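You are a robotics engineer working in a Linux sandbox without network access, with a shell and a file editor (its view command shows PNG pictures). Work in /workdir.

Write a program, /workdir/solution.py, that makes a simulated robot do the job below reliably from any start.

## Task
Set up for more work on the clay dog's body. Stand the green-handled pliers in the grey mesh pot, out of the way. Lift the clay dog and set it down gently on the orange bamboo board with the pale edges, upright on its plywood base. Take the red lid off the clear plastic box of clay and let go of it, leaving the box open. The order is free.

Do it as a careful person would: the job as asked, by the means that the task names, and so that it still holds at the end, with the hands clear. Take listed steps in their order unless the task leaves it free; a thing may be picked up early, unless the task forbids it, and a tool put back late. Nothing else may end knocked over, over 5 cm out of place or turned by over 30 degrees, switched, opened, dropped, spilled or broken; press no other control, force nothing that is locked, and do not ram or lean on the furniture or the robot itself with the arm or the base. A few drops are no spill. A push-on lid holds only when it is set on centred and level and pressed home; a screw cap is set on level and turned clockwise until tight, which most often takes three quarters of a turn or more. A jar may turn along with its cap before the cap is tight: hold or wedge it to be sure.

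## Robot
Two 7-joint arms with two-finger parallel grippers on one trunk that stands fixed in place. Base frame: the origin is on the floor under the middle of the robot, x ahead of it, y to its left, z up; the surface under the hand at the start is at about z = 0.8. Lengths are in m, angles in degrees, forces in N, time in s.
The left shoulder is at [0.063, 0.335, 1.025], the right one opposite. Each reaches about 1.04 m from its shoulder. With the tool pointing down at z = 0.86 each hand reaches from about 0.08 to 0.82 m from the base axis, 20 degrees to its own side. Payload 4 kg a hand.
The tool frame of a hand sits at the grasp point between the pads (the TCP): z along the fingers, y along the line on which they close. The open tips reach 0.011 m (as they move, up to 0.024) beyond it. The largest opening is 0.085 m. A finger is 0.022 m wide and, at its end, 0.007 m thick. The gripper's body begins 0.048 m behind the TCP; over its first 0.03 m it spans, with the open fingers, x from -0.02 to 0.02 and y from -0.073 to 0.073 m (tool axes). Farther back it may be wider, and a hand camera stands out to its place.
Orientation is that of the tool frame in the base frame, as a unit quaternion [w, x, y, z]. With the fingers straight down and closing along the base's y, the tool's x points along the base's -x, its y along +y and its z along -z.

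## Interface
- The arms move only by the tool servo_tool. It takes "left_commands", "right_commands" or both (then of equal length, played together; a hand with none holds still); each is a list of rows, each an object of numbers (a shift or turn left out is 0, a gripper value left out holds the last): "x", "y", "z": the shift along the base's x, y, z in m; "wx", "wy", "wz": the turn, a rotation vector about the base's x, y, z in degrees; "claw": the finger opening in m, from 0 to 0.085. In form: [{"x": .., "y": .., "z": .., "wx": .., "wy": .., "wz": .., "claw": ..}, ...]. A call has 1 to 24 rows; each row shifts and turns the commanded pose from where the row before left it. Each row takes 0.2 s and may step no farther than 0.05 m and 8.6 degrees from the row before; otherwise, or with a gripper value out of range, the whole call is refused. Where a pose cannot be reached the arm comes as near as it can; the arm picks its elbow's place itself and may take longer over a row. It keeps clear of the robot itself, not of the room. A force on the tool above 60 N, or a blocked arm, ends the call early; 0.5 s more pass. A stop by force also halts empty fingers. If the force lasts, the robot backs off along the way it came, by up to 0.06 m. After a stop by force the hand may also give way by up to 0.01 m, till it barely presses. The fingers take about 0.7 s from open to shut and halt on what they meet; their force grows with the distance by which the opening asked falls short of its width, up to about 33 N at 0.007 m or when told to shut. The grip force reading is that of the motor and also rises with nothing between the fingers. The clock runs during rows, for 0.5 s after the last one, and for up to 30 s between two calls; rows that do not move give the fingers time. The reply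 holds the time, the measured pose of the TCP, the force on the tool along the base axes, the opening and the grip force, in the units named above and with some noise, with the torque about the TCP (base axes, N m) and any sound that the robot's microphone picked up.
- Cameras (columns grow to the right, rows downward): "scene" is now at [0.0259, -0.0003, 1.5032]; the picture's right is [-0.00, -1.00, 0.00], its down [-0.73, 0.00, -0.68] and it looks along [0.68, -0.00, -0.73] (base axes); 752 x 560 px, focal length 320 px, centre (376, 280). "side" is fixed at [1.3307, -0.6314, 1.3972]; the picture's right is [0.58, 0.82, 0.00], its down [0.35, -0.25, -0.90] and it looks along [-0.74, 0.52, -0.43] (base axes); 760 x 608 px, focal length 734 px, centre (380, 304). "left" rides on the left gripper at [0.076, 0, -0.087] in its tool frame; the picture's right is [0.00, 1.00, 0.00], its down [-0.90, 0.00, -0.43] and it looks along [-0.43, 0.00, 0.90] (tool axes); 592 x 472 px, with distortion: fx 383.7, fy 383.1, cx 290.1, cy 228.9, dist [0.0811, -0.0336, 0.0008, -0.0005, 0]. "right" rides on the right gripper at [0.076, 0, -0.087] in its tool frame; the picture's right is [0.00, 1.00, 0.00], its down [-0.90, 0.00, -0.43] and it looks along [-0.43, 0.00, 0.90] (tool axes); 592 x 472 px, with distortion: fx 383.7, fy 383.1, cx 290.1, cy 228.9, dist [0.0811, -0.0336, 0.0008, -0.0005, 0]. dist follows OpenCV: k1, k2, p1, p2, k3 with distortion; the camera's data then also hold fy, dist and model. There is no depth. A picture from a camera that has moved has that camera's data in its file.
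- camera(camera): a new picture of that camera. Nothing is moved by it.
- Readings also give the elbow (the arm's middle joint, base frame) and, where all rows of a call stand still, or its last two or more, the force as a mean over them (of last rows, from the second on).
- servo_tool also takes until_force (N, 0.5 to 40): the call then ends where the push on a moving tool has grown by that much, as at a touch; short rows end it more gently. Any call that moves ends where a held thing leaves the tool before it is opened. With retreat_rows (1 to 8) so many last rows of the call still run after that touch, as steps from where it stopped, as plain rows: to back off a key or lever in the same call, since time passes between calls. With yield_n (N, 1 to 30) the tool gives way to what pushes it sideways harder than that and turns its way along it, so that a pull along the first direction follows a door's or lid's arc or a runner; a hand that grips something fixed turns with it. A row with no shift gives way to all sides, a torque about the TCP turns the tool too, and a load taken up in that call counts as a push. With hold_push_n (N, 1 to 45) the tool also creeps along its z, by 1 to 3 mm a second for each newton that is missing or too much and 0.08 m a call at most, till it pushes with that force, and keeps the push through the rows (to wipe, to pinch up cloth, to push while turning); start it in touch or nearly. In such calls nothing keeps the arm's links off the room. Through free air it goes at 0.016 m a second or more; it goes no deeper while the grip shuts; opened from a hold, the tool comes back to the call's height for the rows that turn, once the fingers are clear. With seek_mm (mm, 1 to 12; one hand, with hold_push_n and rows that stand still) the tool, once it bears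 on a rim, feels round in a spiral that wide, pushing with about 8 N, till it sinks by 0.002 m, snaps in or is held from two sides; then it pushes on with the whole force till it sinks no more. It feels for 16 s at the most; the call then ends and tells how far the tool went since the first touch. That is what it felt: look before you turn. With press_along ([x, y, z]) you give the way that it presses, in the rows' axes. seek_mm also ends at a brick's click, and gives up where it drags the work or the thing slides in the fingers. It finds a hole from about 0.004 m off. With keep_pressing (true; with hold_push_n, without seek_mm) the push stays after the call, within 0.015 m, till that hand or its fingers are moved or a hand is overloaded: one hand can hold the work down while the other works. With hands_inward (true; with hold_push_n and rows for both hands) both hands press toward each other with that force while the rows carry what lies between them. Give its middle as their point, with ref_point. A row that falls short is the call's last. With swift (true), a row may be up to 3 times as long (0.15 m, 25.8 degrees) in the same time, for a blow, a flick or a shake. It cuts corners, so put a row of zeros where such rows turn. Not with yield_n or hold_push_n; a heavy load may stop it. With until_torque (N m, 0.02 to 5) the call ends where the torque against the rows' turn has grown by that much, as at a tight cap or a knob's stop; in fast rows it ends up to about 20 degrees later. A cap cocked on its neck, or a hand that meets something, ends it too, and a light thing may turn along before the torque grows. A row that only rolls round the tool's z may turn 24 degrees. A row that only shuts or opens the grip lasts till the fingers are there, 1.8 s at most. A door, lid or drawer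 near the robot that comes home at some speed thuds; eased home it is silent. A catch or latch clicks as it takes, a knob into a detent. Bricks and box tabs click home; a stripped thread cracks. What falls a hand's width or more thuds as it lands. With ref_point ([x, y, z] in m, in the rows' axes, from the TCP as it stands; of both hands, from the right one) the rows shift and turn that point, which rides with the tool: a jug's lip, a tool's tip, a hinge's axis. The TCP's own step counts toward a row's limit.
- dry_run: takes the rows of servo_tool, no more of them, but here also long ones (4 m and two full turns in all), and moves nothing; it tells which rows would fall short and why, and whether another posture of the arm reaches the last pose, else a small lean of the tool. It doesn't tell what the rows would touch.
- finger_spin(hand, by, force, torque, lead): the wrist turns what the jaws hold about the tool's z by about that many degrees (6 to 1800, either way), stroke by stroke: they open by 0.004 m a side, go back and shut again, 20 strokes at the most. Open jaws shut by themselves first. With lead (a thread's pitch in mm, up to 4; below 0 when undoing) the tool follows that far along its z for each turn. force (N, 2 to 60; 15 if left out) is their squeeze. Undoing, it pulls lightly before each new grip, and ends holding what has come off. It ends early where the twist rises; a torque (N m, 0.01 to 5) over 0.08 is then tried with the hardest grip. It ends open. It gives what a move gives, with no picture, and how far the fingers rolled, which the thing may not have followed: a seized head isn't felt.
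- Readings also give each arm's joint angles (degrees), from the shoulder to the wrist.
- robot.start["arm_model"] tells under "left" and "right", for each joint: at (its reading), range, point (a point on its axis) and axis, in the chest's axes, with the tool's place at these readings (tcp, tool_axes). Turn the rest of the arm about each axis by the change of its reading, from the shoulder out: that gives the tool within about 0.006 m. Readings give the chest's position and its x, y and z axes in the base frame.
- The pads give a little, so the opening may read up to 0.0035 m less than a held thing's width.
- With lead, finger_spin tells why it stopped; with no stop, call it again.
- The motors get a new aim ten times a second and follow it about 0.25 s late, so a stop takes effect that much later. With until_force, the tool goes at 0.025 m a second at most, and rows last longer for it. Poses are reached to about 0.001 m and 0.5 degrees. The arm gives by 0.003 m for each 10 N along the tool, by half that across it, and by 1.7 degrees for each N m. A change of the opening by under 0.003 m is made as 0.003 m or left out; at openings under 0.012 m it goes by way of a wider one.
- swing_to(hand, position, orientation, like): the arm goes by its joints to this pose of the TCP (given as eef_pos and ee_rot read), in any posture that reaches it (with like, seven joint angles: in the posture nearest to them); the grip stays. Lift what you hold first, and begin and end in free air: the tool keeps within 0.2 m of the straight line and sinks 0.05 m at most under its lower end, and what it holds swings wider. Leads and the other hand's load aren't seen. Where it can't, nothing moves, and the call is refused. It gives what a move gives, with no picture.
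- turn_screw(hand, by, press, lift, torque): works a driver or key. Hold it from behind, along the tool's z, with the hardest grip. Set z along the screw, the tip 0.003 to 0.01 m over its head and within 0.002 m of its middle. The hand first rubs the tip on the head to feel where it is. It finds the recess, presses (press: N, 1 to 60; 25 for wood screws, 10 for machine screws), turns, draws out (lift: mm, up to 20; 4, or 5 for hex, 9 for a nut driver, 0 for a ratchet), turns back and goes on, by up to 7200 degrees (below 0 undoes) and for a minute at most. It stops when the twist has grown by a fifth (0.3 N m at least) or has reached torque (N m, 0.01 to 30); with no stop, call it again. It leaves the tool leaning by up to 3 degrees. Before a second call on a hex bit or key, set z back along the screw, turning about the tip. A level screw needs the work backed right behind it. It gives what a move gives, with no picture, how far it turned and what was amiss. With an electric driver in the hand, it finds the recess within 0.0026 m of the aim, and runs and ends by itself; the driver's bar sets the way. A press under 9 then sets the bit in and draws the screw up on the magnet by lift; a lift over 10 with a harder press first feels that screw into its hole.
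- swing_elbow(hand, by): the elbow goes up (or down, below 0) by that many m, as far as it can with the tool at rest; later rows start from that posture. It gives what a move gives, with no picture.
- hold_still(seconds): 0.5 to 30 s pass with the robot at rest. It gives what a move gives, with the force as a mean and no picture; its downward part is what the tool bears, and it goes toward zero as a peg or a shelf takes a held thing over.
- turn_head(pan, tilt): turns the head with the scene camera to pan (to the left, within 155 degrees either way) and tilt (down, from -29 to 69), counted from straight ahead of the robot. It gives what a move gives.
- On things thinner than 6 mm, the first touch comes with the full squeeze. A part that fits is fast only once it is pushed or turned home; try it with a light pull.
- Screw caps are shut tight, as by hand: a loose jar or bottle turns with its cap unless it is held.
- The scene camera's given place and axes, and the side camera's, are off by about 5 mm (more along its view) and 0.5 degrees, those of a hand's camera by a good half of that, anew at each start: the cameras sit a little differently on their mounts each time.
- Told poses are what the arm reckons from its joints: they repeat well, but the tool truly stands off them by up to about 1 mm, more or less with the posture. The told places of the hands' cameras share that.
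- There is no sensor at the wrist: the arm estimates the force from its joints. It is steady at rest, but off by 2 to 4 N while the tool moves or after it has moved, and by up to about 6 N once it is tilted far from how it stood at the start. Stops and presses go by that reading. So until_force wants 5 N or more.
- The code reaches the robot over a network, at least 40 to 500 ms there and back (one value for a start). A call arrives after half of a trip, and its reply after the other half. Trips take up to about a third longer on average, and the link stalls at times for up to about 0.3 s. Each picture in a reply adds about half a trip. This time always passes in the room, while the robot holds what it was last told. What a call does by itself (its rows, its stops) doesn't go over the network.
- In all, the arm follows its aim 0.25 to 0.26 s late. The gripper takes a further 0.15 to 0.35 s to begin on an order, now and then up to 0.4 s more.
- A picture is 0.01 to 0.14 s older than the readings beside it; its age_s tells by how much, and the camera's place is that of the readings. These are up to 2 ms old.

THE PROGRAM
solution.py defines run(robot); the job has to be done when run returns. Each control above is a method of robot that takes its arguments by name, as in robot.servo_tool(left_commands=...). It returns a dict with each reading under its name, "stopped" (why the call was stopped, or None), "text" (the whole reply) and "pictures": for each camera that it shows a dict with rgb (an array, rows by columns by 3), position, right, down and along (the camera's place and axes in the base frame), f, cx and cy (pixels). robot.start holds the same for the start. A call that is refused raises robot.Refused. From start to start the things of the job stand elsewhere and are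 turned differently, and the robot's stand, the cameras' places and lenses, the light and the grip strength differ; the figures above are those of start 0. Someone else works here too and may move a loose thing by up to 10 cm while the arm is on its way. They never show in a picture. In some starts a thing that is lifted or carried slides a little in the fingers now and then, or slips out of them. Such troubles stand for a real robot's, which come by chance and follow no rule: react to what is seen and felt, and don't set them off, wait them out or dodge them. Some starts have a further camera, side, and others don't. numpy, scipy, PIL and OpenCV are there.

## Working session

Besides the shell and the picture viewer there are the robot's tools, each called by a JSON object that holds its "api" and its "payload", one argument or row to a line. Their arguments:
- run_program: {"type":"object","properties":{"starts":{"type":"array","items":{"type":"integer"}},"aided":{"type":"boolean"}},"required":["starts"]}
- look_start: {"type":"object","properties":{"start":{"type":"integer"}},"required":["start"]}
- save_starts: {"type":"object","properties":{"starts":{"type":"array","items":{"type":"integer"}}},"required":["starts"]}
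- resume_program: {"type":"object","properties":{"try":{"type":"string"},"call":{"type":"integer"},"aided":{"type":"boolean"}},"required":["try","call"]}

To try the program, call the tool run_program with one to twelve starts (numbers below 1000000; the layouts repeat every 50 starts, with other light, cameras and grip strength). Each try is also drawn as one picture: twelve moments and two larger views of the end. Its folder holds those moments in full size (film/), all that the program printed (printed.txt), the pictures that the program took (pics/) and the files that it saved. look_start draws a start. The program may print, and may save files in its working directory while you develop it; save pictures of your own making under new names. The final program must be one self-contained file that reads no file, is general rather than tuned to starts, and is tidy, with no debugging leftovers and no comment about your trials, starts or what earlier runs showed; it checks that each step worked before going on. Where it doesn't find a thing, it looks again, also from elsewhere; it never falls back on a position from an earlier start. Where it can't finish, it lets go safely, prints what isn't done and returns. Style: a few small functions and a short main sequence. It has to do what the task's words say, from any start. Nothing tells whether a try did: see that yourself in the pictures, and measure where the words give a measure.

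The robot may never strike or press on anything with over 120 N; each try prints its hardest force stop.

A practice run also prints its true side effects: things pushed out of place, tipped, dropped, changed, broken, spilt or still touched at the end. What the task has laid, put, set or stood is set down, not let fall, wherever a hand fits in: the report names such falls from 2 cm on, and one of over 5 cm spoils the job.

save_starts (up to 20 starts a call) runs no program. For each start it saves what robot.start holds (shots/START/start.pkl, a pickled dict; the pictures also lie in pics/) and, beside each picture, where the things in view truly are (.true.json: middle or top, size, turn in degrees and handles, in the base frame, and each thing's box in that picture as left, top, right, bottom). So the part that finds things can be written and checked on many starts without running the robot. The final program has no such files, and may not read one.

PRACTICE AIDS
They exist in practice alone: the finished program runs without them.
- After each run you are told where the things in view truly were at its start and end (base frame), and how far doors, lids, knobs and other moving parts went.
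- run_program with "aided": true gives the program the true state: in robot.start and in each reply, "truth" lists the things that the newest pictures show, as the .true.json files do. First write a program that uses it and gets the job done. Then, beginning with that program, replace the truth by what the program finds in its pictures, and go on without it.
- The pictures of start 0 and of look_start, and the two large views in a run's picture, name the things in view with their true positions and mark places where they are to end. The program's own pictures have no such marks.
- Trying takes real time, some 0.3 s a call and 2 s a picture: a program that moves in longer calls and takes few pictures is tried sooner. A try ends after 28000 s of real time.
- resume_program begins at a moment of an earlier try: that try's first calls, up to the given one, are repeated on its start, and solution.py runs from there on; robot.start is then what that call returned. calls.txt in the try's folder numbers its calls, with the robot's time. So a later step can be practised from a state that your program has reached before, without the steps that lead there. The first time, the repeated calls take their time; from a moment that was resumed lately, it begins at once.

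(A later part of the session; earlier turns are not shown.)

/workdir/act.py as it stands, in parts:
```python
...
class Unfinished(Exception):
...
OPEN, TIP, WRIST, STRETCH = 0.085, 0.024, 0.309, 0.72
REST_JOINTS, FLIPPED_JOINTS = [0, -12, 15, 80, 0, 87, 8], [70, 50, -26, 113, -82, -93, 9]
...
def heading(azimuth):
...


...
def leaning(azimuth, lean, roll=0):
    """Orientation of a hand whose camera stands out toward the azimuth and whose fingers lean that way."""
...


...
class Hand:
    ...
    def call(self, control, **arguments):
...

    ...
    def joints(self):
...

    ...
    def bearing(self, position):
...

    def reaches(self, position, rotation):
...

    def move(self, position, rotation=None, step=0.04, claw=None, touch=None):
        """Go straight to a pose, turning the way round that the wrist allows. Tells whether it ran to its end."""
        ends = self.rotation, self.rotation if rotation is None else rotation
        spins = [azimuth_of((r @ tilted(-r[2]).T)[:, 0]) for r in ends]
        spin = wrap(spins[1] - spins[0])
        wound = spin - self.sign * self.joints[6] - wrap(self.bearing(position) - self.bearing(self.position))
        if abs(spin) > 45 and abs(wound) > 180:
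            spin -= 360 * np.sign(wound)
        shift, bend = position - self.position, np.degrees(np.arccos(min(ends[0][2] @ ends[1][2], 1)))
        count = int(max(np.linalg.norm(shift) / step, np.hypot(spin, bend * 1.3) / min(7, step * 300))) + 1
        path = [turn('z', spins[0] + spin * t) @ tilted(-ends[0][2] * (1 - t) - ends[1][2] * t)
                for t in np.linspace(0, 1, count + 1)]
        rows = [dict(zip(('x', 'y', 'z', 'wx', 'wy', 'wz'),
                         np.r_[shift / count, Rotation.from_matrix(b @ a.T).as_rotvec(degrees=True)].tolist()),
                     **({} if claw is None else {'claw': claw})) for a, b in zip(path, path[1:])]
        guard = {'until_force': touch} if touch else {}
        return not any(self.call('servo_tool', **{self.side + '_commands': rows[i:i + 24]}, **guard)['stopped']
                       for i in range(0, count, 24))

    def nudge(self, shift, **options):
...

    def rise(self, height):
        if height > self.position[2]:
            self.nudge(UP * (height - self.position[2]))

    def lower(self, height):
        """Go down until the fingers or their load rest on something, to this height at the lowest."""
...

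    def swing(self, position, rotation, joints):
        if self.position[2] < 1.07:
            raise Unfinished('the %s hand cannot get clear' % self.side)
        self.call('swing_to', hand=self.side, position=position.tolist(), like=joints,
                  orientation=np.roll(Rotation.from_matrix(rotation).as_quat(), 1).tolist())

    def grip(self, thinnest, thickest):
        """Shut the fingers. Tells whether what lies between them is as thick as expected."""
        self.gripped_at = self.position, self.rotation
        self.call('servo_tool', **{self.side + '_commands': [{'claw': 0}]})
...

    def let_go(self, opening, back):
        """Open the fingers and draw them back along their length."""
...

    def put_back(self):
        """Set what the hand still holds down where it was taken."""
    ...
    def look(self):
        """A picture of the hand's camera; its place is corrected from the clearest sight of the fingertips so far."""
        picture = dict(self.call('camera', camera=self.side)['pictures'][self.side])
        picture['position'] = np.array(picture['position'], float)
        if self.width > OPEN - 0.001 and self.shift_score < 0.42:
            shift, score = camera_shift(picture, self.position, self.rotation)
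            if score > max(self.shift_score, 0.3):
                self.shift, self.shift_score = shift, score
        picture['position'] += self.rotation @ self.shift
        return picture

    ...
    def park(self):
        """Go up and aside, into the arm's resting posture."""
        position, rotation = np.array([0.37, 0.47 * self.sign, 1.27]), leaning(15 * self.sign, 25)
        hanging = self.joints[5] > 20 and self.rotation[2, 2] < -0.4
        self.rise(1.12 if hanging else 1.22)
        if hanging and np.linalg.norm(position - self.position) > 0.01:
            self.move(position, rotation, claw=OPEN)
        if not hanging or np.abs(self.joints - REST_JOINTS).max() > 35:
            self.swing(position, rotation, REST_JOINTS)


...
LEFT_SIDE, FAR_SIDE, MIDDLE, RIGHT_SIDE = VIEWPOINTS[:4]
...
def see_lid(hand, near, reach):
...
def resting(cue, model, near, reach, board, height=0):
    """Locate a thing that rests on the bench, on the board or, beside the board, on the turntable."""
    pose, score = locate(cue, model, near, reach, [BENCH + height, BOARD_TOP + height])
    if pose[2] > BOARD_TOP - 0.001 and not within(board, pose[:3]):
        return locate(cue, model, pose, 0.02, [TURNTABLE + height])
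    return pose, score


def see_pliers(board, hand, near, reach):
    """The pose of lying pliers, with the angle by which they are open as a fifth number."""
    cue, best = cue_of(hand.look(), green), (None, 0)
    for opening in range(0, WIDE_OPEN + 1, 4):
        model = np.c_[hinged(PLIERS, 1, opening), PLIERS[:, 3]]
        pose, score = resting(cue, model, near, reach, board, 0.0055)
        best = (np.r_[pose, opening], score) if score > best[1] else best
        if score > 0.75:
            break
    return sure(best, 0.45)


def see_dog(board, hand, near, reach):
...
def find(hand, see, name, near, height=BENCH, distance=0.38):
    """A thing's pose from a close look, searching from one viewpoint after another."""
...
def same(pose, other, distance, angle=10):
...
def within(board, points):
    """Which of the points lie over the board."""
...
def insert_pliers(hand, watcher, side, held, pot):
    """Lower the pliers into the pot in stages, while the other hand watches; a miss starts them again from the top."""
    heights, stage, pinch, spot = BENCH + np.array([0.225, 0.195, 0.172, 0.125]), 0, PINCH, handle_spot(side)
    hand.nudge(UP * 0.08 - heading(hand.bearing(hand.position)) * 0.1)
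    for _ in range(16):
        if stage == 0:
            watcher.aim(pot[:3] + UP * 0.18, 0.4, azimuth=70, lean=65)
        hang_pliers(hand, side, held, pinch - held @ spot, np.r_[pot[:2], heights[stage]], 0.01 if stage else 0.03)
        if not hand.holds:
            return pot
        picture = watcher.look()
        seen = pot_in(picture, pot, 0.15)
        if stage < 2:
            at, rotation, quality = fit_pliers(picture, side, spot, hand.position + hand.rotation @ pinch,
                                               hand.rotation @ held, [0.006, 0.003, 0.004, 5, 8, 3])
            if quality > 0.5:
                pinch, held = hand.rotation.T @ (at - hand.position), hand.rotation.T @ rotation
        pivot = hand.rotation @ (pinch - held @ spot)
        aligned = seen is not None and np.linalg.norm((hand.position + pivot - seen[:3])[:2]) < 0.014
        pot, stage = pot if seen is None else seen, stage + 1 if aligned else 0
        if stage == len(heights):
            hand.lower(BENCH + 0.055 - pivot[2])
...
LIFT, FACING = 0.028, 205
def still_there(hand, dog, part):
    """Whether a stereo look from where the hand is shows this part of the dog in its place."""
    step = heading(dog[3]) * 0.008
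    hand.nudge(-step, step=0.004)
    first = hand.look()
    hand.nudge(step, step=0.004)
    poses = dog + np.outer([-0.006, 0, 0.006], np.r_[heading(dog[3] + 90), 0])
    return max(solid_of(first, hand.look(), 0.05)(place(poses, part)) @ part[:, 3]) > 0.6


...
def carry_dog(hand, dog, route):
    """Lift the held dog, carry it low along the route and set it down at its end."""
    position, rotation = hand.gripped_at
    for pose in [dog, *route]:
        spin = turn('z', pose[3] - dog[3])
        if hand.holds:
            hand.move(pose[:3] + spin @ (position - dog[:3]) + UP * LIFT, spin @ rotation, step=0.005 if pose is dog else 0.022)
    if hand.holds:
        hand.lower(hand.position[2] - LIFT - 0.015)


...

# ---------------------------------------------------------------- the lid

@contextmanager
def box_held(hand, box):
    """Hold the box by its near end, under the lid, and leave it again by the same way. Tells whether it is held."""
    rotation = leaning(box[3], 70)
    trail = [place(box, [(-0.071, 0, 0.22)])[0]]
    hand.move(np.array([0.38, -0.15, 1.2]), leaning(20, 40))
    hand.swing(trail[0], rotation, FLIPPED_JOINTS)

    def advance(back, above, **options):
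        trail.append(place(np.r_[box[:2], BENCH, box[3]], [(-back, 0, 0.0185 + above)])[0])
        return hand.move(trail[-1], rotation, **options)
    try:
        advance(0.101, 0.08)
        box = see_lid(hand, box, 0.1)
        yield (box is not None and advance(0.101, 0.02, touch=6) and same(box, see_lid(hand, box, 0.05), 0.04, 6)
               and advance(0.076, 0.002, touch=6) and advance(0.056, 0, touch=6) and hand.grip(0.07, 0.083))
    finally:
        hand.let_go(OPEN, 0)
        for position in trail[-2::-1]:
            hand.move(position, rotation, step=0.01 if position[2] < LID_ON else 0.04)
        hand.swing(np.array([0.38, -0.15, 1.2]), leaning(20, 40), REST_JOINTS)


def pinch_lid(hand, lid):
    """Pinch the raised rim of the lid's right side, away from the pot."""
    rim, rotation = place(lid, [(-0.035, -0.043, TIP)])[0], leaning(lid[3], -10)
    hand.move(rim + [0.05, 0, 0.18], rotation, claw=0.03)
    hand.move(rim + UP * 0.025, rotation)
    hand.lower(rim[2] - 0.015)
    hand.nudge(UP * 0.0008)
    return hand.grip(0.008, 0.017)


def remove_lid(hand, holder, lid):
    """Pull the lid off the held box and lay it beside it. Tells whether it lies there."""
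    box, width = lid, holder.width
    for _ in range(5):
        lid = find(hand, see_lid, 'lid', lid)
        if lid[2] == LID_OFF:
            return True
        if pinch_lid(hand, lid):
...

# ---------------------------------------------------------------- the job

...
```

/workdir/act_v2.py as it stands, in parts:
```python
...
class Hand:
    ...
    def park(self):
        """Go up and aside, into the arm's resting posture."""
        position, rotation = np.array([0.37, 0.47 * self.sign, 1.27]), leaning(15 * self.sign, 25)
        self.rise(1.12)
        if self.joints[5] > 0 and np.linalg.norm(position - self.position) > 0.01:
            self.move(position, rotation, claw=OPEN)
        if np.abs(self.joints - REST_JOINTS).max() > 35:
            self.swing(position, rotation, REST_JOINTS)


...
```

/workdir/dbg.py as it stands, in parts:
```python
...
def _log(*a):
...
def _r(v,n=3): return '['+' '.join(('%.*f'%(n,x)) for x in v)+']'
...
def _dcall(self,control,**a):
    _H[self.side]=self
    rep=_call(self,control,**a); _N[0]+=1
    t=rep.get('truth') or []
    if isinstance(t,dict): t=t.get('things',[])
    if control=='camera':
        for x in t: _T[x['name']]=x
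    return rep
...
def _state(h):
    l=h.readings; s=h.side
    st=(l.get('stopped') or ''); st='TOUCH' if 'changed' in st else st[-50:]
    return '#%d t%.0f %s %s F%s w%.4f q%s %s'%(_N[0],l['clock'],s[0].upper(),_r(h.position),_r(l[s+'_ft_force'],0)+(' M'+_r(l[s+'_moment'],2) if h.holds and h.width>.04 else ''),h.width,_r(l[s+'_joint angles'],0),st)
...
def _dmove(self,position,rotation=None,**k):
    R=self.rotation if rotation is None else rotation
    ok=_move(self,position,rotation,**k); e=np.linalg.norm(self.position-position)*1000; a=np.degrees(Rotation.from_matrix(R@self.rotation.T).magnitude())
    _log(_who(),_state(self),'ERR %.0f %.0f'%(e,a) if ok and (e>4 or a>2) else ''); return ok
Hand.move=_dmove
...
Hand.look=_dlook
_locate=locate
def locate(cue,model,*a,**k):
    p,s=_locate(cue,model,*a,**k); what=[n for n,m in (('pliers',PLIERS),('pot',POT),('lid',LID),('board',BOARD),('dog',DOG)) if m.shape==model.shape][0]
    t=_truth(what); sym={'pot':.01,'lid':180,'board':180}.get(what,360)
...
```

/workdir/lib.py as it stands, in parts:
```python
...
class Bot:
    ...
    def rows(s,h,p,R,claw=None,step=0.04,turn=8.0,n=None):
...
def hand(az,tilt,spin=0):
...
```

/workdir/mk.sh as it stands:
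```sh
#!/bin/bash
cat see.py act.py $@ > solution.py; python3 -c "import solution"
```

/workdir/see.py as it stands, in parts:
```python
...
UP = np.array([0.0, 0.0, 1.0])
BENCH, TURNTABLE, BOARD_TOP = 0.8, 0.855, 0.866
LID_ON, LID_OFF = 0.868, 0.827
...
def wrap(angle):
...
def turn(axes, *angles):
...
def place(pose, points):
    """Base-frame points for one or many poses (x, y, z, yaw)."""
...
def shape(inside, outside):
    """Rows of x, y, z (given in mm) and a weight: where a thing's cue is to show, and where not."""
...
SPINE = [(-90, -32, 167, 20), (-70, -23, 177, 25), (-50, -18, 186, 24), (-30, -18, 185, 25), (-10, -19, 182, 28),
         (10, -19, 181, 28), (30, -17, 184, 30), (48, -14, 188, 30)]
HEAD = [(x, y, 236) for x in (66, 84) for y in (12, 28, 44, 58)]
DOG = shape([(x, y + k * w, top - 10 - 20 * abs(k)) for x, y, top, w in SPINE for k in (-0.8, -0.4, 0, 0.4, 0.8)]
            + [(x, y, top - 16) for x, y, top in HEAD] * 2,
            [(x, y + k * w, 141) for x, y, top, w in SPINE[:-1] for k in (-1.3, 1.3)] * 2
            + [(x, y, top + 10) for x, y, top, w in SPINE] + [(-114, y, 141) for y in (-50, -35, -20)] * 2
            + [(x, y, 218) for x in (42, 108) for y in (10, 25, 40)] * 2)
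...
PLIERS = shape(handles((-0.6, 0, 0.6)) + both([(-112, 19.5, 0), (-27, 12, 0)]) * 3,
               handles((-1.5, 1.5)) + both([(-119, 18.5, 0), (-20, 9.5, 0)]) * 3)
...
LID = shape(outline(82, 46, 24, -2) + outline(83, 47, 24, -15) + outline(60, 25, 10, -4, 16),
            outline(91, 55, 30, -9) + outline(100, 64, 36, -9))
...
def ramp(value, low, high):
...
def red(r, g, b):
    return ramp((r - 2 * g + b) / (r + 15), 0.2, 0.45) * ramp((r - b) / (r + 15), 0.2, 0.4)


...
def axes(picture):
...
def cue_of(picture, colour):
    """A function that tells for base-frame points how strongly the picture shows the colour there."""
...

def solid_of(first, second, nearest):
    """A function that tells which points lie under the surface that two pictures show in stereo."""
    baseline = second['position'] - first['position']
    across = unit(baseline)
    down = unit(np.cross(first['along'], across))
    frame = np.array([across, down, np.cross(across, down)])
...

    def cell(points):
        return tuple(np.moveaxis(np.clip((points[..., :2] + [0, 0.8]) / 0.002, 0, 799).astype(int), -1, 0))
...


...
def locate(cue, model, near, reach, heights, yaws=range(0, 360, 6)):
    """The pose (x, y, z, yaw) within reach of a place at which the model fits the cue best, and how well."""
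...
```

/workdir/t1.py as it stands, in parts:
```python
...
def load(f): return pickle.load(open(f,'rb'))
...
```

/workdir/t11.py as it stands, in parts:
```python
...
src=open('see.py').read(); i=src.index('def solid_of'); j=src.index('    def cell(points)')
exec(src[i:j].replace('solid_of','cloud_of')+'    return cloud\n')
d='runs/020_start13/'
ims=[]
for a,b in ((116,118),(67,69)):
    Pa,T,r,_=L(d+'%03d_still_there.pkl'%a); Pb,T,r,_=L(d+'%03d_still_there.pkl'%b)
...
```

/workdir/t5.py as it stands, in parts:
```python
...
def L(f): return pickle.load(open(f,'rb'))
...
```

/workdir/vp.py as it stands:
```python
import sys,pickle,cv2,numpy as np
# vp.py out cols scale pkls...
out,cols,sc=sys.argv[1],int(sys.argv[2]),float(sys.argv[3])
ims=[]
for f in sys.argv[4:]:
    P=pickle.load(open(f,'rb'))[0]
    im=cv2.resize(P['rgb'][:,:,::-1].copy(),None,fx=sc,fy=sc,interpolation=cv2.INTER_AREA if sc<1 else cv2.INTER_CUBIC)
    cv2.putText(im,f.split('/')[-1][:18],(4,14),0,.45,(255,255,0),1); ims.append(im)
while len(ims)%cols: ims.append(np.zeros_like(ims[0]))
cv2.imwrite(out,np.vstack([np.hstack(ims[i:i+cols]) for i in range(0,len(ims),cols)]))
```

```bash
cd /workdir && python3 vp.py view/a.png 3 0.7 runs/021_start3/{028_see_pliers,122_see_lid,137_see_lid}.pkl runs/021_start2/{100_still_there,136_see_lid}.pkl runs/021_start7/115_see_dog.pkl 2>&1 | tail -1; ls runs/021_start2 | grep still; python3 - <<'E'
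import pickle
for f in ('runs/021_start9/034_see_pliers.pkl','runs/021_start9/096_see_dog.pkl'):
    r=pickle.load(open(f,'rb'))[2]; print(r.get('stopped'),'|',r.get('text')[:200])
E
grep -h "tool;" runs/021_start9/log.txt | head -2; sed -n 28,36p runs/021_start9/calls.txt
```

```text
FileNotFoundError: [Errno 2] No such file or directory: 'runs/021_start2/100_still_there.pkl'
066_still_there.pkl
068_still_there.pkl
091_still_there.pkl
093_still_there.pkl
096_still_there.pkl
098_still_there.pkl
None | taken
None | taken
take_pliers #29 t47 L [0.858 0.218 0.909] F[1 -2 1] w0.0000 q[5 64 3 30 -14 66 -60] e tool; the commanded pose is now the measured one 
carry_dog #90 t146 R [0.567 -0.254 1.001] F[-2 -0 12] w0.0288 q[-3 32 -20 74 11 76 -88] e tool; the commanded pose is now the measured one 
28 45.9 s servo_tool
29 47.4 s servo_tool
30 48.6 s servo_tool
31 50.2 s servo_tool
32 52.1 s servo_tool
33 53.5 s servo_tool
34 53.6 s camera
35 55.6 s servo_tool
36 56.6 s servo_tool
```

```bash
cd /workdir && python3 vp.py view/a.png 3 0.7 runs/021_start3/{028_see_pliers,122_see_lid,137_see_lid}.pkl runs/021_start2/{098_still_there,136_see_lid}.pkl runs/021_start7/115_see_dog.pkl; sed -i "s#^d=.*#d='runs/021_start2/'#; s/for a,b in ((116,118),(67,69))/for a,b in ((91,93),(96,98))/" t11.py && python3 t11.py
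```

```text
[ -3. -90. 161.] 108076
[ -4. -20. 152.] 97298
```

View /workdir/view/a.png

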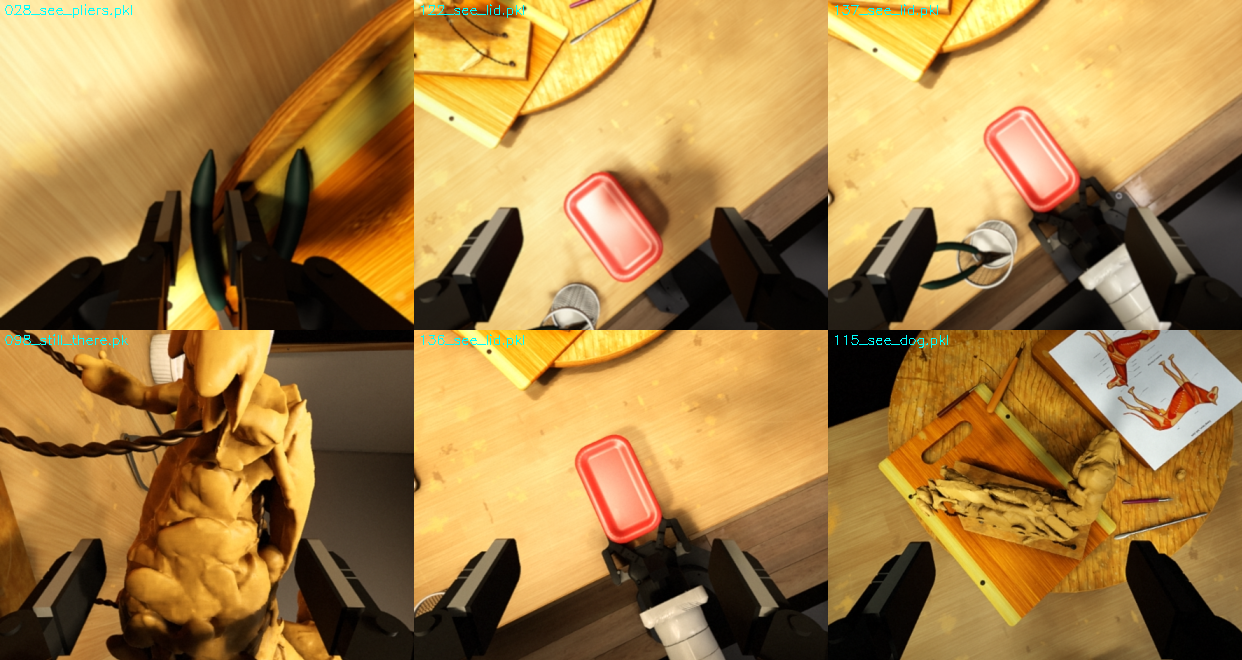

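View /workdir/view/b.png

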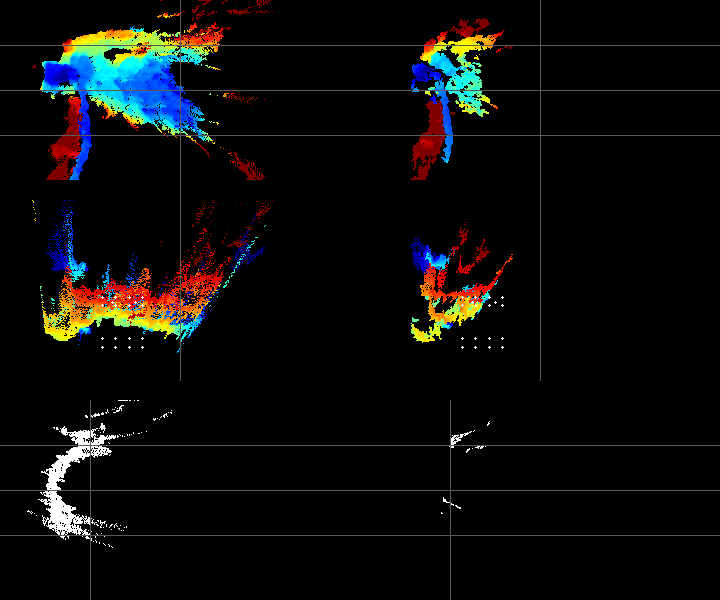

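```bash
cd /workdir && cat > t12.py <<'E'
from t5 import *
import glob
def red2(r,g,b): return ramp((r - 2 * g + b) / (r + 15), 0.04, 0.2) * ramp((r - b) / (r + 15), 0.05, 0.2)
def red3(r,g,b): return ramp((r - 2 * g + b) / (r + 15), 0.08, 0.28) * ramp((r - b) / (r + 15), 0.08, 0.25)
fs=sorted(glob.glob('runs/02[01]_*/*see_lid.pkl'))+sorted(glob.glob('runs/017_*/*see_lid.pkl'))
for f in fs:
    P,T,r,side=L(f); t=T.get('lid')
    if side=='right' and r['right_eef_pos'][2]<.88 or t is None: continue
    c=np.array(t['centre']); lv=LID_ON if c[2]>.84 else LID_OFF; s=f[5:20]+' '+side[0]
    for col in (red,red3,red2):
        cue=cue_of(P,col); a,sa=locate(cue,LID,c,.05,[lv],range(-90,90,6)); b,sb=locate(cue,LID,c,.05,[LID_ON+LID_OFF-lv],range(-90,90,6))
        s+=' | %.2f/%.2f e%.0f'%(sa,sb,np.linalg.norm(a[:2]-c[:2])*1000)
    print(s)
E
python3 t12.py | awk 'NR%2==1 || $4+0<0.9'
```

```text
020_start13/134 l | 0.99/0.81 e1 | 1.00/0.78 e2 | 1.00/0.72 e3
020_start13/141 r | 0.77/0.48 e2 | 0.76/0.47 e3 | 0.75/0.45 e5
020_start13/150 l | 0.99/0.68 e3 | 0.97/0.66 e5 | 0.94/0.64 e5
020_start13/168 l | 1.00/0.60 e1 | 1.00/0.60 e1 | 1.00/0.60 e1
021_start13/121 l | 1.00/0.75 e1 | 1.00/0.65 e0 | 0.99/0.63 e1
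021_start13/126 r | 0.79/0.49 e1 | 0.76/0.47 e3 | 0.74/0.45 e4
021_start13/133 l | 1.00/0.79 e2 | 0.96/0.69 e1 | 0.92/0.65 e3
021_start13/152 l | 1.00/0.63 e0 | 1.00/0.68 e0 | 1.00/0.69 e1
021_start2/121_ l | 0.72/0.74 e0 | 0.78/0.65 e4 | 0.82/0.59 e3
021_start2/129_ r | 0.86/0.47 e2 | 0.77/0.44 e2 | 0.73/0.44 e1
021_start2/136_ l | 0.75/0.75 e2 | 0.94/0.68 e3 | 0.95/0.65 e4
021_start2/138_ l | 0.86/0.63 e2 | 0.98/0.61 e3 | 0.95/0.62 e4
021_start2/157_ l | 0.97/0.59 e2 | 1.00/0.60 e1 | 1.00/0.60 e1
021_start3/122_ l | 0.66/0.79 e3 | 0.81/0.78 e2 | 0.79/0.67 e2
021_start3/124_ l | 0.76/0.59 e1 | 0.95/0.61 e2 | 0.99/0.61 e3
021_start3/130_ r | 0.86/0.47 e1 | 0.75/0.47 e2 | 0.74/0.46 e2
021_start3/137_ l | 0.67/0.69 e1 | 0.83/0.61 e2 | 0.88/0.57 e3
021_start3/139_ l | 0.76/0.59 e1 | 0.90/0.63 e2 | 0.92/0.60 e3
021_start3/156_ l | 0.90/0.57 e2 | 1.00/0.61 e3 | 1.00/0.66 e3
021_start3/158_ l | 0.85/0.55 e2 | 0.99/0.59 e2 | 1.00/0.60 e2
021_start7/127_ l | 0.99/0.86 e3 | 1.00/0.78 e4 | 1.00/0.73 e4
021_start7/134_ r | 0.86/0.49 e3 | 0.83/0.48 e3 | 0.79/0.45 e3
021_start7/143_ l | 0.99/0.67 e3 | 0.94/0.64 e4 | 0.91/0.63 e4
021_start7/161_ l | 1.00/0.60 e3 | 1.00/0.60 e3 | 1.00/0.60 e3
021_start9/161_ l | 0.82/0.78 e2 | 0.91/0.69 e5 | 0.95/0.60 e5
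021_start9/163_ l | 0.93/0.70 e2 | 1.00/0.63 e3 | 0.94/0.62 e2
021_start9/168_ r | 0.75/0.47 e3 | 0.73/0.45 e5 | 0.72/0.47 e5
021_start9/175_ l | 0.89/0.72 e2 | 0.94/0.64 e0 | 0.92/0.63 e1
021_start9/177_ l | 0.84/0.60 e2 | 0.87/0.65 e1 | 0.87/0.65 e1
021_start9/194_ l | 0.99/0.61 e2 | 1.00/0.67 e3 | 1.00/0.68 e4
017_start6/051_ l | 0.93/0.77 e1 | 0.99/0.76 e1 | 1.00/0.72 e1
017_start6/120_ l | 0.93/0.77 e1 | 0.99/0.75 e1 | 1.00/0.73 e2
017_start6/127_ r | 0.86/0.49 e2 | 0.81/0.47 e4 | 0.77/0.45 e4
017_start6/137_ l | 0.97/0.70 e1 | 1.00/0.64 e1 | 1.00/0.63 e1
017_start6/142_ r | 0.86/0.48 e2 | 0.83/0.47 e2 | 0.79/0.46 e3
017_start6/150_ l | 0.95/0.73 e0 | 1.00/0.80 e1 | 1.00/0.73 e1
017_start6/157_ r | 0.86/0.49 e2 | 0.81/0.46 e2 | 0.76/0.45 e2
017_start6/167_ l | 0.97/0.71 e0 | 1.00/0.64 e1 | 1.00/0.63 e2
017_start6/172_ r | 0.86/0.48 e2 | 0.81/0.47 e3 | 0.78/0.46 e3
017_start7/049_ l | 0.99/0.86 e3 | 1.00/0.77 e5 | 1.00/0.73 e5
017_start7/121_ l | 0.99/0.86 e4 | 1.00/0.76 e4 | 1.00/0.73 e4
017_start7/128_ r | 0.86/0.49 e1 | 0.81/0.49 e1 | 0.77/0.47 e2
017_start7/138_ l | 1.00/0.70 e3 | 1.00/0.64 e2 | 1.00/0.64 e2
017_start7/143_ r | 0.85/0.48 e2 | 0.80/0.49 e2 | 0.77/0.48 e3
017_start7/151_ l | 1.00/0.86 e3 | 1.00/0.75 e4 | 1.00/0.69 e3
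017_start7/158_ r | 0.84/0.48 e2 | 0.80/0.49 e2 | 0.76/0.48 e3
017_start7/168_ l | 1.00/0.70 e3 | 1.00/0.64 e2 | 1.00/0.64 e2
017_start7/173_ r | 0.86/0.49 e1 | 0.82/0.49 e2 | 0.77/0.48 e3
017_start9/052_ l | 0.79/0.78 e4 | 0.86/0.69 e5 | 0.90/0.58 e6
017_start9/166_ l | 0.82/0.78 e3 | 0.91/0.67 e5 | 0.94/0.58 e5
017_start9/173_ r | 0.83/0.47 e2 | 0.72/0.45 e1 | 0.68/0.46 e2
017_start9/183_ l | 0.93/0.68 e3 | 1.00/0.63 e1 | 0.95/0.62 e3
017_start9/188_ r | 0.81/0.48 e3 | 0.73/0.45 e2 | 0.70/0.45 e2
017_start9/196_ l | 0.92/0.73 e2 | 1.00/0.72 e1 | 0.98/0.67 e4
017_start9/203_ r | 0.83/0.48 e3 | 0.72/0.45 e3 | 0.69/0.46 e3
017_start9/213_ l | 0.94/0.69 e3 | 1.00/0.63 e2 | 0.95/0.62 e2
017_start9/218_ r | 0.82/0.48 e3 | 0.73/0.45 e3 | 0.70/0.46 e4
```

```bash
cd /workdir && cat > t13.py <<'E'
from t5 import *
import glob
def mk(wt,up,ins=10):
    return shape([(x, y + k * w, top - ins - 20 * abs(k)) for x, y, top, w in SPINE for k in (-0.8, -0.4, 0, 0.4, 0.8)]
            + [(x, y, top - 16) for x, y, top in HEAD] * 2,
            [(x, y + k * w, 141) for x, y, top, w in SPINE[:-1] for k in (-1.3, 1.3)] * 2
            + [(x, y, top + up) for x, y, top, w in SPINE]*wt + [(-114, y, 141) for y in (-50, -35, -20)] * 2
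            + [(x, y, 218) for x in (42, 108) for y in (10, 25, 40)] * 2)
Ms=[DOG,mk(3,22),mk(3,22,18)]
fs=sorted(glob.glob('runs/02[01]_*/*see_dog.pkl'))
for fa,fb in zip(fs[::2],fs[1::2]):
    Pa,T,r,side=L(fa); Pb,T,r,side=L(fb); t=T['clay dog model']; c=np.array(t['centre']); lv=BENCH if c[2]<.94 else BOARD_TOP
    cue=solid_of(Pa,Pb,(Pa['position'][2]-1.03)*.6); s=fa[5:20]+' %s %d z%.2f'%(side[0],lv>.81,Pa['position'][2])
    for M in Ms:
        a,sa=locate(cue,M,c,.05,[lv]); b,sb=locate(cue,M,c,.05,[BENCH+BOARD_TOP-lv])
        s+=' | %.2f/%.2f e%.0f %+.0f'%(sa,sb,np.linalg.norm(a[:2]-c[:2])*1000,wrap(a[3]-t['yaw']-90))
    print(s)
E
time python3 t13.py
```

```text
020_start13/027 r 0 z1.39 | 0.89/0.24 e1 -3 | 0.89/0.24 e1 -3 | 0.91/0.27 e3 +1
020_start13/031 r 0 z1.27 | 0.89/0.17 e3 -0 | 0.89/0.17 e3 -1 | 0.91/0.19 e3 -1
020_start13/052 l 0 z1.38 | 0.92/0.17 e4 -2 | 0.92/0.17 e4 -2 | 0.96/0.23 e2 -4
020_start13/056 l 0 z1.26 | 0.72/0.11 e6 -1 | 0.72/0.11 e6 -1 | 0.80/0.12 e5 -2
020_start13/076 l 0 z1.37 | 0.89/0.18 e1 -2 | 0.90/0.18 e1 -2 | 0.96/0.21 e4 +1
020_start13/080 l 0 z1.25 | 0.74/0.13 e6 -2 | 0.75/0.13 e2 -3 | 0.77/0.12 e2 -3
020_start13/106 l 1 z1.40 | 0.80/0.74 e1 +2 | 0.80/0.55 e1 +2 | 0.87/0.55 e3 -0
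020_start13/110 l 1 z1.30 | 0.85/0.78 e5 -2 | 0.85/0.59 e5 -2 | 0.91/0.59 e4 -1
020_start13/125 l 1 z1.41 | 0.82/0.73 e7 +4 | 0.82/0.54 e7 +4 | 0.84/0.54 e4 +1
020_start13/129 l 1 z1.30 | 0.90/0.78 e4 +0 | 0.90/0.59 e4 +0 | 0.92/0.59 e4 -2
021_start13/055 r 0 z1.39 | 0.80/0.23 e3 -4 | 0.91/0.25 e3 -3 | 0.91/0.25 e3 -3
021_start13/059 r 0 z1.27 | 0.91/0.17 e3 +1 | 0.92/0.17 e3 +1 | 0.93/0.20 e3 +0
021_start13/080 l 0 z1.38 | 0.95/0.21 e1 -1 | 0.95/0.22 e1 -1 | 0.98/0.25 e4 -3
021_start13/084 l 0 z1.26 | 0.74/0.12 e4 -0 | 0.75/0.12 e4 -0 | 0.76/0.12 e4 +0
021_start13/109 l 1 z1.40 | 0.85/0.78 e2 +3 | 0.85/0.59 e3 -0 | 0.91/0.59 e4 -1
021_start13/113 l 1 z1.30 | 0.83/0.76 e3 -2 | 0.83/0.58 e3 -2 | 0.87/0.58 e2 -2
021_start2/056_ r 0 z1.39 | 0.97/0.22 e3 +1 | 0.97/0.21 e3 +1 | 0.98/0.26 e3 +1
021_start2/060_ r 0 z1.27 | 0.95/0.21 e2 -0 | 0.95/0.21 e1 -1 | 0.98/0.24 e1 -1
021_start2/081_ l 0 z1.37 | 0.95/0.20 e5 +1 | 0.95/0.20 e5 +1 | 0.98/0.24 e5 +1
021_start2/085_ l 0 z1.26 | 0.69/0.09 e5 +0 | 0.69/0.09 e5 -0 | 0.70/0.12 e6 -1
021_start2/111_ l 1 z1.41 | 0.88/0.74 e10 -1 | 0.91/0.56 e8 -1 | 0.93/0.56 e8 -1
021_start2/115_ l 1 z1.31 | 0.80/0.73 e5 +2 | 0.80/0.54 e5 +2 | 0.85/0.54 e4 +0
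021_start3/059_ r 0 z1.38 | 0.53/0.14 e3 +2 | 0.53/0.14 e2 +2 | 0.58/0.18 e2 +0
021_start3/063_ r 0 z1.26 | 0.94/0.24 e6 -3 | 0.98/0.25 e6 -3 | 0.98/0.28 e6 -3
021_start3/083_ l 0 z1.40 | 0.90/0.19 e5 +1 | 0.90/0.18 e5 +1 | 0.94/0.23 e5 +2
021_start3/087_ l 0 z1.28 | 0.69/0.10 e4 -1 | 0.69/0.10 e4 -1 | 0.73/0.11 e4 -1
021_start3/112_ l 1 z1.42 | 0.78/0.76 e6 -2 | 0.78/0.60 e6 -2 | 0.90/0.60 e6 -2
021_start3/116_ l 1 z1.31 | 0.76/0.66 e1 -2 | 0.76/0.49 e3 +0 | 0.78/0.50 e4 +1
021_start7/054_ r 0 z1.39 | 0.97/0.23 e4 -0 | 0.97/0.23 e4 -0 | 0.98/0.26 e4 -0
021_start7/058_ r 0 z1.27 | 0.88/0.21 e6 -1 | 0.88/0.21 e3 -1 | 0.98/0.26 e8 -0
021_start7/080_ l 0 z1.38 | 0.95/0.20 e3 -2 | 0.96/0.21 e1 +0 | 1.00/0.25 e2 +0
021_start7/084_ l 0 z1.26 | 0.96/0.26 e3 -2 | 0.96/0.27 e3 -1 | 0.96/0.28 e3 -2
021_start7/109_ l 1 z1.43 | 0.90/0.76 e5 -1 | 0.93/0.56 e5 -1 | 0.93/0.56 e6 -1
021_start7/113_ l 1 z1.32 | 0.43/0.80 e2 -3 | 0.43/0.60 e2 -3 | 0.68/0.60 e1 -2
021_start7/118_ r 1 z1.38 | 0.31/0.81 e72 -126 | 0.29/0.63 e11 -5 | 0.52/0.63 e12 -2
021_start7/122_ r 1 z1.27 | 0.72/0.73 e4 +0 | 0.72/0.53 e4 +0 | 0.82/0.53 e4 +0
021_start9/075_ r 0 z1.38 | 0.77/0.12 e1 -0 | 0.77/0.12 e1 -0 | 0.79/0.14 e2 -0
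021_start9/079_ r 0 z1.26 | 0.88/0.25 e2 -1 | 0.88/0.25 e2 -1 | 0.91/0.28 e1 -1
021_start9/096_ r 0 z1.39 | 0.98/0.23 e6 -1 | 0.98/0.23 e10 -2 | 0.99/0.26 e1 -2
021_start9/100_ r 0 z1.27 | 0.93/0.16 e3 -1 | 0.93/0.16 e3 -1 | 0.96/0.22 e6 -1
021_start9/122_ l 0 z1.37 | 0.92/0.20 e1 -1 | 0.92/0.20 e1 -1 | 0.96/0.23 e2 -1
021_start9/126_ l 0 z1.26 | 0.70/0.10 e3 -0 | 0.71/0.10 e3 -0 | 0.75/0.12 e3 -0
021_start9/151_ l 1 z1.41 | 0.91/0.80 e4 -2 | 0.92/0.60 e4 -2 | 0.95/0.60 e5 +1
021_start9/155_ l 1 z1.30 | 0.86/0.80 e3 -1 | 0.86/0.65 e3 -1 | 0.91/0.65 e3 -0
real	1m26.590s
user	1m26.823s
sys	0m0.333s
```

```bash
cd /workdir && cat > t14.py <<'E'
from t5 import *
import sys
src=open('see.py').read(); i=src.index('def solid_of'); j=src.index('    def cell(points)')
exec(src[i:j].replace('solid_of','cloud_of')+'    return cloud\n')
ims=[]
for d,a in (('021_start7',113),('021_start7',118),('021_start3',59),('021_start2',85),('021_start2',60)):
    Pa,T,r,s=L('runs/%s/%03d_see_dog.pkl'%(d,a)); Pb,T,r,s=L('runs/%s/%03d_see_dog.pkl'%(d,a+2))
    t=T['clay dog model']; dog=np.r_[t['centre'][:2],t['centre'][2]-.123,t['yaw']+90]
    C=(cloud_of(Pa,Pb,(Pa['position'][2]-1.03)*.6)-dog[:3])@turn('z',dog[3])*1000
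    print(d,a,np.round((Pb['position']-Pa['position'])@axes(Pa).T*1000,1),np.round(Rotation.from_matrix(axes(Pb)@axes(Pa).T).as_rotvec(degrees=True),2),Pa.get('age_s'),Pb.get('age_s'), 'back',np.median(C[(abs(C[:,0])<40)&(abs(C[:,1]+18)<8)&(C[:,2]>100),2]).round(), 'plinth',np.median(C[(abs(C[:,0])<100)&(abs(C[:,1]-28)<8)&(C[:,2]<80),2]).round())
    im=np.zeros((440,280,3),np.uint8)
    m=(abs(C[:,0])<139)&(abs(C[:,1])<89)&(C[:,2]>-10)&(C[:,2]<250); c=C[m]; c=c[np.argsort(c[:,2])]
    col=cv2.applyColorMap(np.clip(c[:,2],0,255).astype(np.uint8),cv2.COLORMAP_JET)[:,0]
    im[(90-c[:,1]).astype(int),(c[:,0]+140).astype(int)]=col
    im[(430-c[:,2]).astype(int),(c[:,0]+140).astype(int)]=col; cv2.line(im,(0,430-184),(280,430-184),(255,255,255))
    ims.append(np.vstack([cv2.resize(Pa['rgb'][:,:,::-1],(280,223),interpolation=cv2.INTER_AREA),im]))
cv2.imwrite('view/b.png',np.hstack(ims))
E
python3 t14.py
```

```text
021_start7 113 [29.1 -0.4  1.8] [ 0.19  0.41 -0.05] 0.089 0.089 back 163.0 plinth -21.0
021_start7 118 [36.5  0.2 -0.5] [-0.18  0.07 -0.03] 0.097 0.097 back 159.0 plinth -24.0
021_start3 59 [34.4 -1.  -0.5] [-0.   -0.03  0.02] 0.127 0.126 back 179.0 plinth 8.0
021_start2 85 [23.   0.3  1.1] [0.02 0.01 0.03] 0.125 0.114 back 184.0 plinth 15.0
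021_start2 60 [24.2  0.1 -1.3] [-0.06  0.09 -0.06] 0.125 0.127 back 181.0 plinth 20.0
```

View /workdir/view/b.png

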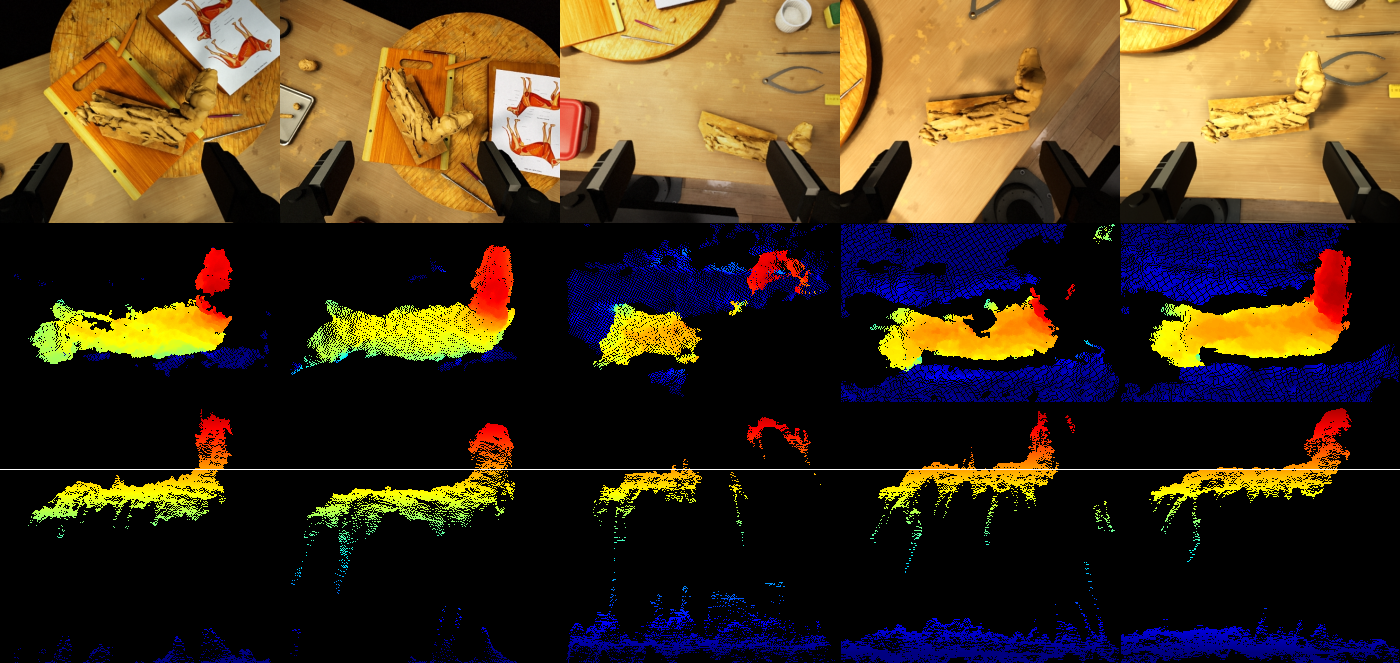

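```bash
cd /workdir && python3 - <<'E'
def rep(a,b,n=1):
    global s
    assert s.count(a)>=1,a
    if n==1: assert s.count(a)==1,a
    s=s.replace(a,b)
s=open('see.py').read()
rep("top - 10 - 20 * abs(k)","top - 18 - 20 * abs(k)")
rep("[(x, y, top + 10) for x, y, top, w in SPINE] + ","[(x, y, top + 22) for x, y, top, w in SPINE] * 3 + ")
rep("ramp((r - 2 * g + b) / (r + 15), 0.2, 0.45) * ramp((r - b) / (r + 15), 0.2, 0.4)","ramp((r - 2 * g + b) / (r + 15), 0.07, 0.26) * ramp((r - b) / (r + 15), 0.07, 0.23)")
open('see.py','w').write(s)
s=open('act.py').read()
rep('''Tells whether it ran to its end."""''','''Tells whether it got there."""''')
rep("""        return not any(self.call('servo_tool', **{self.side + '_commands': rows[i:i + 24]}, **guard)['stopped']
                       for i in range(0, count, 24))
""","""        stopped = any(self.call('servo_tool', **{self.side + '_commands': rows[i:i + 24]}, **guard)['stopped']
                      for i in range(0, count, 24))
        return not stopped and np.linalg.norm(position - self.position) < 0.015
""")
rep("""        if height > self.position[2]:
            self.nudge(UP * (height - self.position[2]))
""",'''        """Go up to this height, and toward the shoulder as far as the arm's reach asks."""
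        if height > self.position[2]:
            inward = np.r_[self.position[:2], height] - np.outer(np.arange(0, 0.2, 0.01), heading(self.bearing(self.position)))
            self.move(next((position for position in inward if self.reaches(position, self.rotation)), inward[-1]))
''')
rep("""        self.call('swing_to', hand=self.side, position=position.tolist(), like=joints,
                  orientation=np.roll(Rotation.from_matrix(rotation).as_quat(), 1).tolist())
""","""        try:
            self.call('swing_to', hand=self.side, position=position.tolist(), like=joints,
                      orientation=np.roll(Rotation.from_matrix(rotation).as_quat(), 1).tolist())
        except self.robot.Refused:
            self.move(position, rotation)
""")
rep("""        hanging = self.joints[5] > 20 and self.rotation[2, 2] < -0.4
        self.rise(1.12 if hanging else 1.22)
        if hanging and np""","""        flipped = self.joints[5] < 20
        self.rise(1.22 if flipped else 1.12)
        if not flipped and np""")
rep("if not hanging or np.abs(","if np.abs(")
rep("""        picture = dict(self.call('camera'""","""        self.call('hold_still', seconds=0.5)
        picture = dict(self.call('camera'""")
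rep('''    pose, score = locate(cue, model, near, reach, [BENCH + height, BOARD_TOP + height])
    if pose[2] > BOARD_TOP - 0.001 and not within(board, pose[:3]):
        return locate(cue, model, pose, 0.02, [TURNTABLE + height])
    return pose, score
''','''    fits = [locate(cue, model, near, reach, [level + height]) for level in (BENCH, TURNTABLE, BOARD_TOP)]
    return max(fits, key=lambda fit: fit[1] - 0.3 * (within(board, fit[0][:3]) != (fit is fits[-1])))
''')
rep("if score > 0.75:","if score > 0.7:")
rep("    step = heading(dog[3]) * 0.008\n","    step = hand.rotation @ [0.007, 0, 0.0034]\n")
rep('''    position, rotation = hand.gripped_at
    for pose in [dog, *route]:
        spin = turn('z', pose[3] - dog[3])
        if hand.holds:
            hand.move(pose[:3] + spin @ (position - dog[:3]) + UP * LIFT, spin @ rotation, step=0.005 if pose is dog else 0.022)
    if hand.holds:
        hand.lower(hand.position[2] - LIFT - 0.015)
''','''    (position, rotation), width = hand.gripped_at, hand.width
    for pose in [dog, *route]:
        spin = turn('z', pose[3] - dog[3])
        target = pose[:3] + spin @ (position - dog[:3]) + UP * LIFT
        if not hand.move(target, spin @ rotation, step=0.005 if pose is dog else 0.022) or hand.width < width * 0.75:
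            break
    if hand.holds:
        hand.lower(position[2] - dog[2] + BENCH - 0.015)
''')
rep('''"""Lift the held dog, carry it low along the route and set it down at its end."""''','''"""Lift the held dog, carry it low along the route and set it down: at its end, or where it starts to slip."""''')
rep("""        if not hand.holds:
            return pot
        picture = watcher.look()
""","""        if not hand.holds:
            return pot
        if hand.readings[hand.side + '_elbow'][2] < 1.0:
            hand.call('swing_elbow', hand=hand.side, by=0.12)
        picture = watcher.look()
""")
a=s.index("@contextmanager"); b=s.index('# ---------------------------------------------------------------- the job')
s=s[:a]+'''@contextmanager
def box_held(hand, box):
    """Hold the box by its near end, under the lid, and leave it again by the same way. Tells whether it is held."""
    rotation, trail = leaning(box[3], 70), []

    def spot(back, above):
        trail.append(place(np.r_[box[:2], BENCH, box[3]], [(-back, 0, 0.0185 + above)])[0])
        return trail[-1]
    hand.move(*BEFORE_THE_BOX)
    hand.swing(spot(0.071, 0.27), rotation, FLIPPED_JOINTS)
    try:
        box = see_lid(hand, box, 0.1) if hand.move(spot(0.101, 0.08), rotation) else None
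        yield (box is not None and hand.move(spot(0.101, 0.02), touch=6) and same(box, see_lid(hand, box, 0.05), 0.045, 6)
               and hand.move(spot(0.076, 0.002), touch=6) and hand.move(spot(0.056, 0), touch=6) and hand.grip(0.07, 0.083))
    finally:
        hand.let_go(OPEN, 0)
        for position in trail[::-1]:
            hand.move(position, rotation, step=0.01 if position[2] < LID_ON else 0.04)
        hand.swing(*BEFORE_THE_BOX, REST_JOINTS)


def pinch_lid(hand, lid):
    """Pinch the raised rim of the lid's right side."""
    rim, rotation = place(np.r_[lid[:2], LID_ON, lid[3]], [(-0.035, -0.043, TIP)])[0], leaning(lid[3], -10)
    hand.move(rim + [0.03, 0, 0.14], rotation, claw=0.03)
    hand.move(rim + UP * 0.025, rotation)
    hand.lower(LID_OFF + TIP - 0.02)
    hand.nudge(UP * 0.0008)
    return hand.grip(0.008, 0.017)


def remove_lid(hand, holder, box):
    """Pull the lid off the held box and lay it to the right of it. Tells whether it lies clear of the box."""
    lid, width = box, holder.width
    for _ in range(5):
        lid = find(hand, see_lid, 'lid', lid)
        if np.linalg.norm((lid - box)[:2]) > 0.09:
            return True
        if pinch_lid(hand, lid):
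            hand.move(np.r_[hand.position[:2], LID_ON + TIP + 0.032], step=0.002)
            if holder.width < width - 0.003:
                hand.put_back()
                return False
            if hand.holds:
                hand.nudge(place(box, [(0.015, -0.13, 0)])[0] * [1, 1, 0] - lid[:3] * [1, 1, 0], step=0.03)
            if hand.holds:
                hand.lower(LID_OFF + TIP - 0.02)
        hand.let_go(0.03, 0.025)
        hand.move(np.r_[hand.position[:2], LID_ON + 0.08], leaning(lid[3], 15))
    return False


def open_box(left, right):
    box = MIDDLE
    for _ in range(4):
        box = find(left, see_lid, 'box', box)
        left.park()
        with box_held(right, box) as held:
            done = held and remove_lid(left, right, box)
            left.park()
        right.park()
        if done:
            return
    raise Unfinished('the lid does not come off')


'''+s[b:]
rep("""# ---------------------------------------------------------------- the lid

""","""# ---------------------------------------------------------------- the lid

BEFORE_THE_BOX = np.array([0.38, -0.15, 1.2]), leaning(20, 40)


""")
open('act.py','w').write(s)
s=open('dbg.py').read()
rep("""_locate=locate
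def locate(cue,model,*a,**k):
    p,s=_locate(cue,model,*a,**k); what""","""_locate=locate; _resting=resting
def locate(cue,model,*a,**k):
    p,s=_locate(cue,model,*a,**k)
    return (p,s) if model.shape in (DOG.shape,PLIERS.shape) else _seen(model,p,s)
def resting(cue,model,*a): return _seen(model,*_resting(cue,model,*a))
def _seen(model,p,s):
    what""")
rep("st[-50:]","st[:90]")
rep("if ok and (e>4","if not self.readings.get('stopped') and (e>4")
rep("_N[0]+=1\n","_N[0]+=1\n    if control=='swing_elbow': _log('elbow',_state(self),_r(self.readings[self.side+'_elbow'],2))\n")
open('dbg.py','w').write(s)
E
./mk.sh dbg.py
```

```text
(no output)
```

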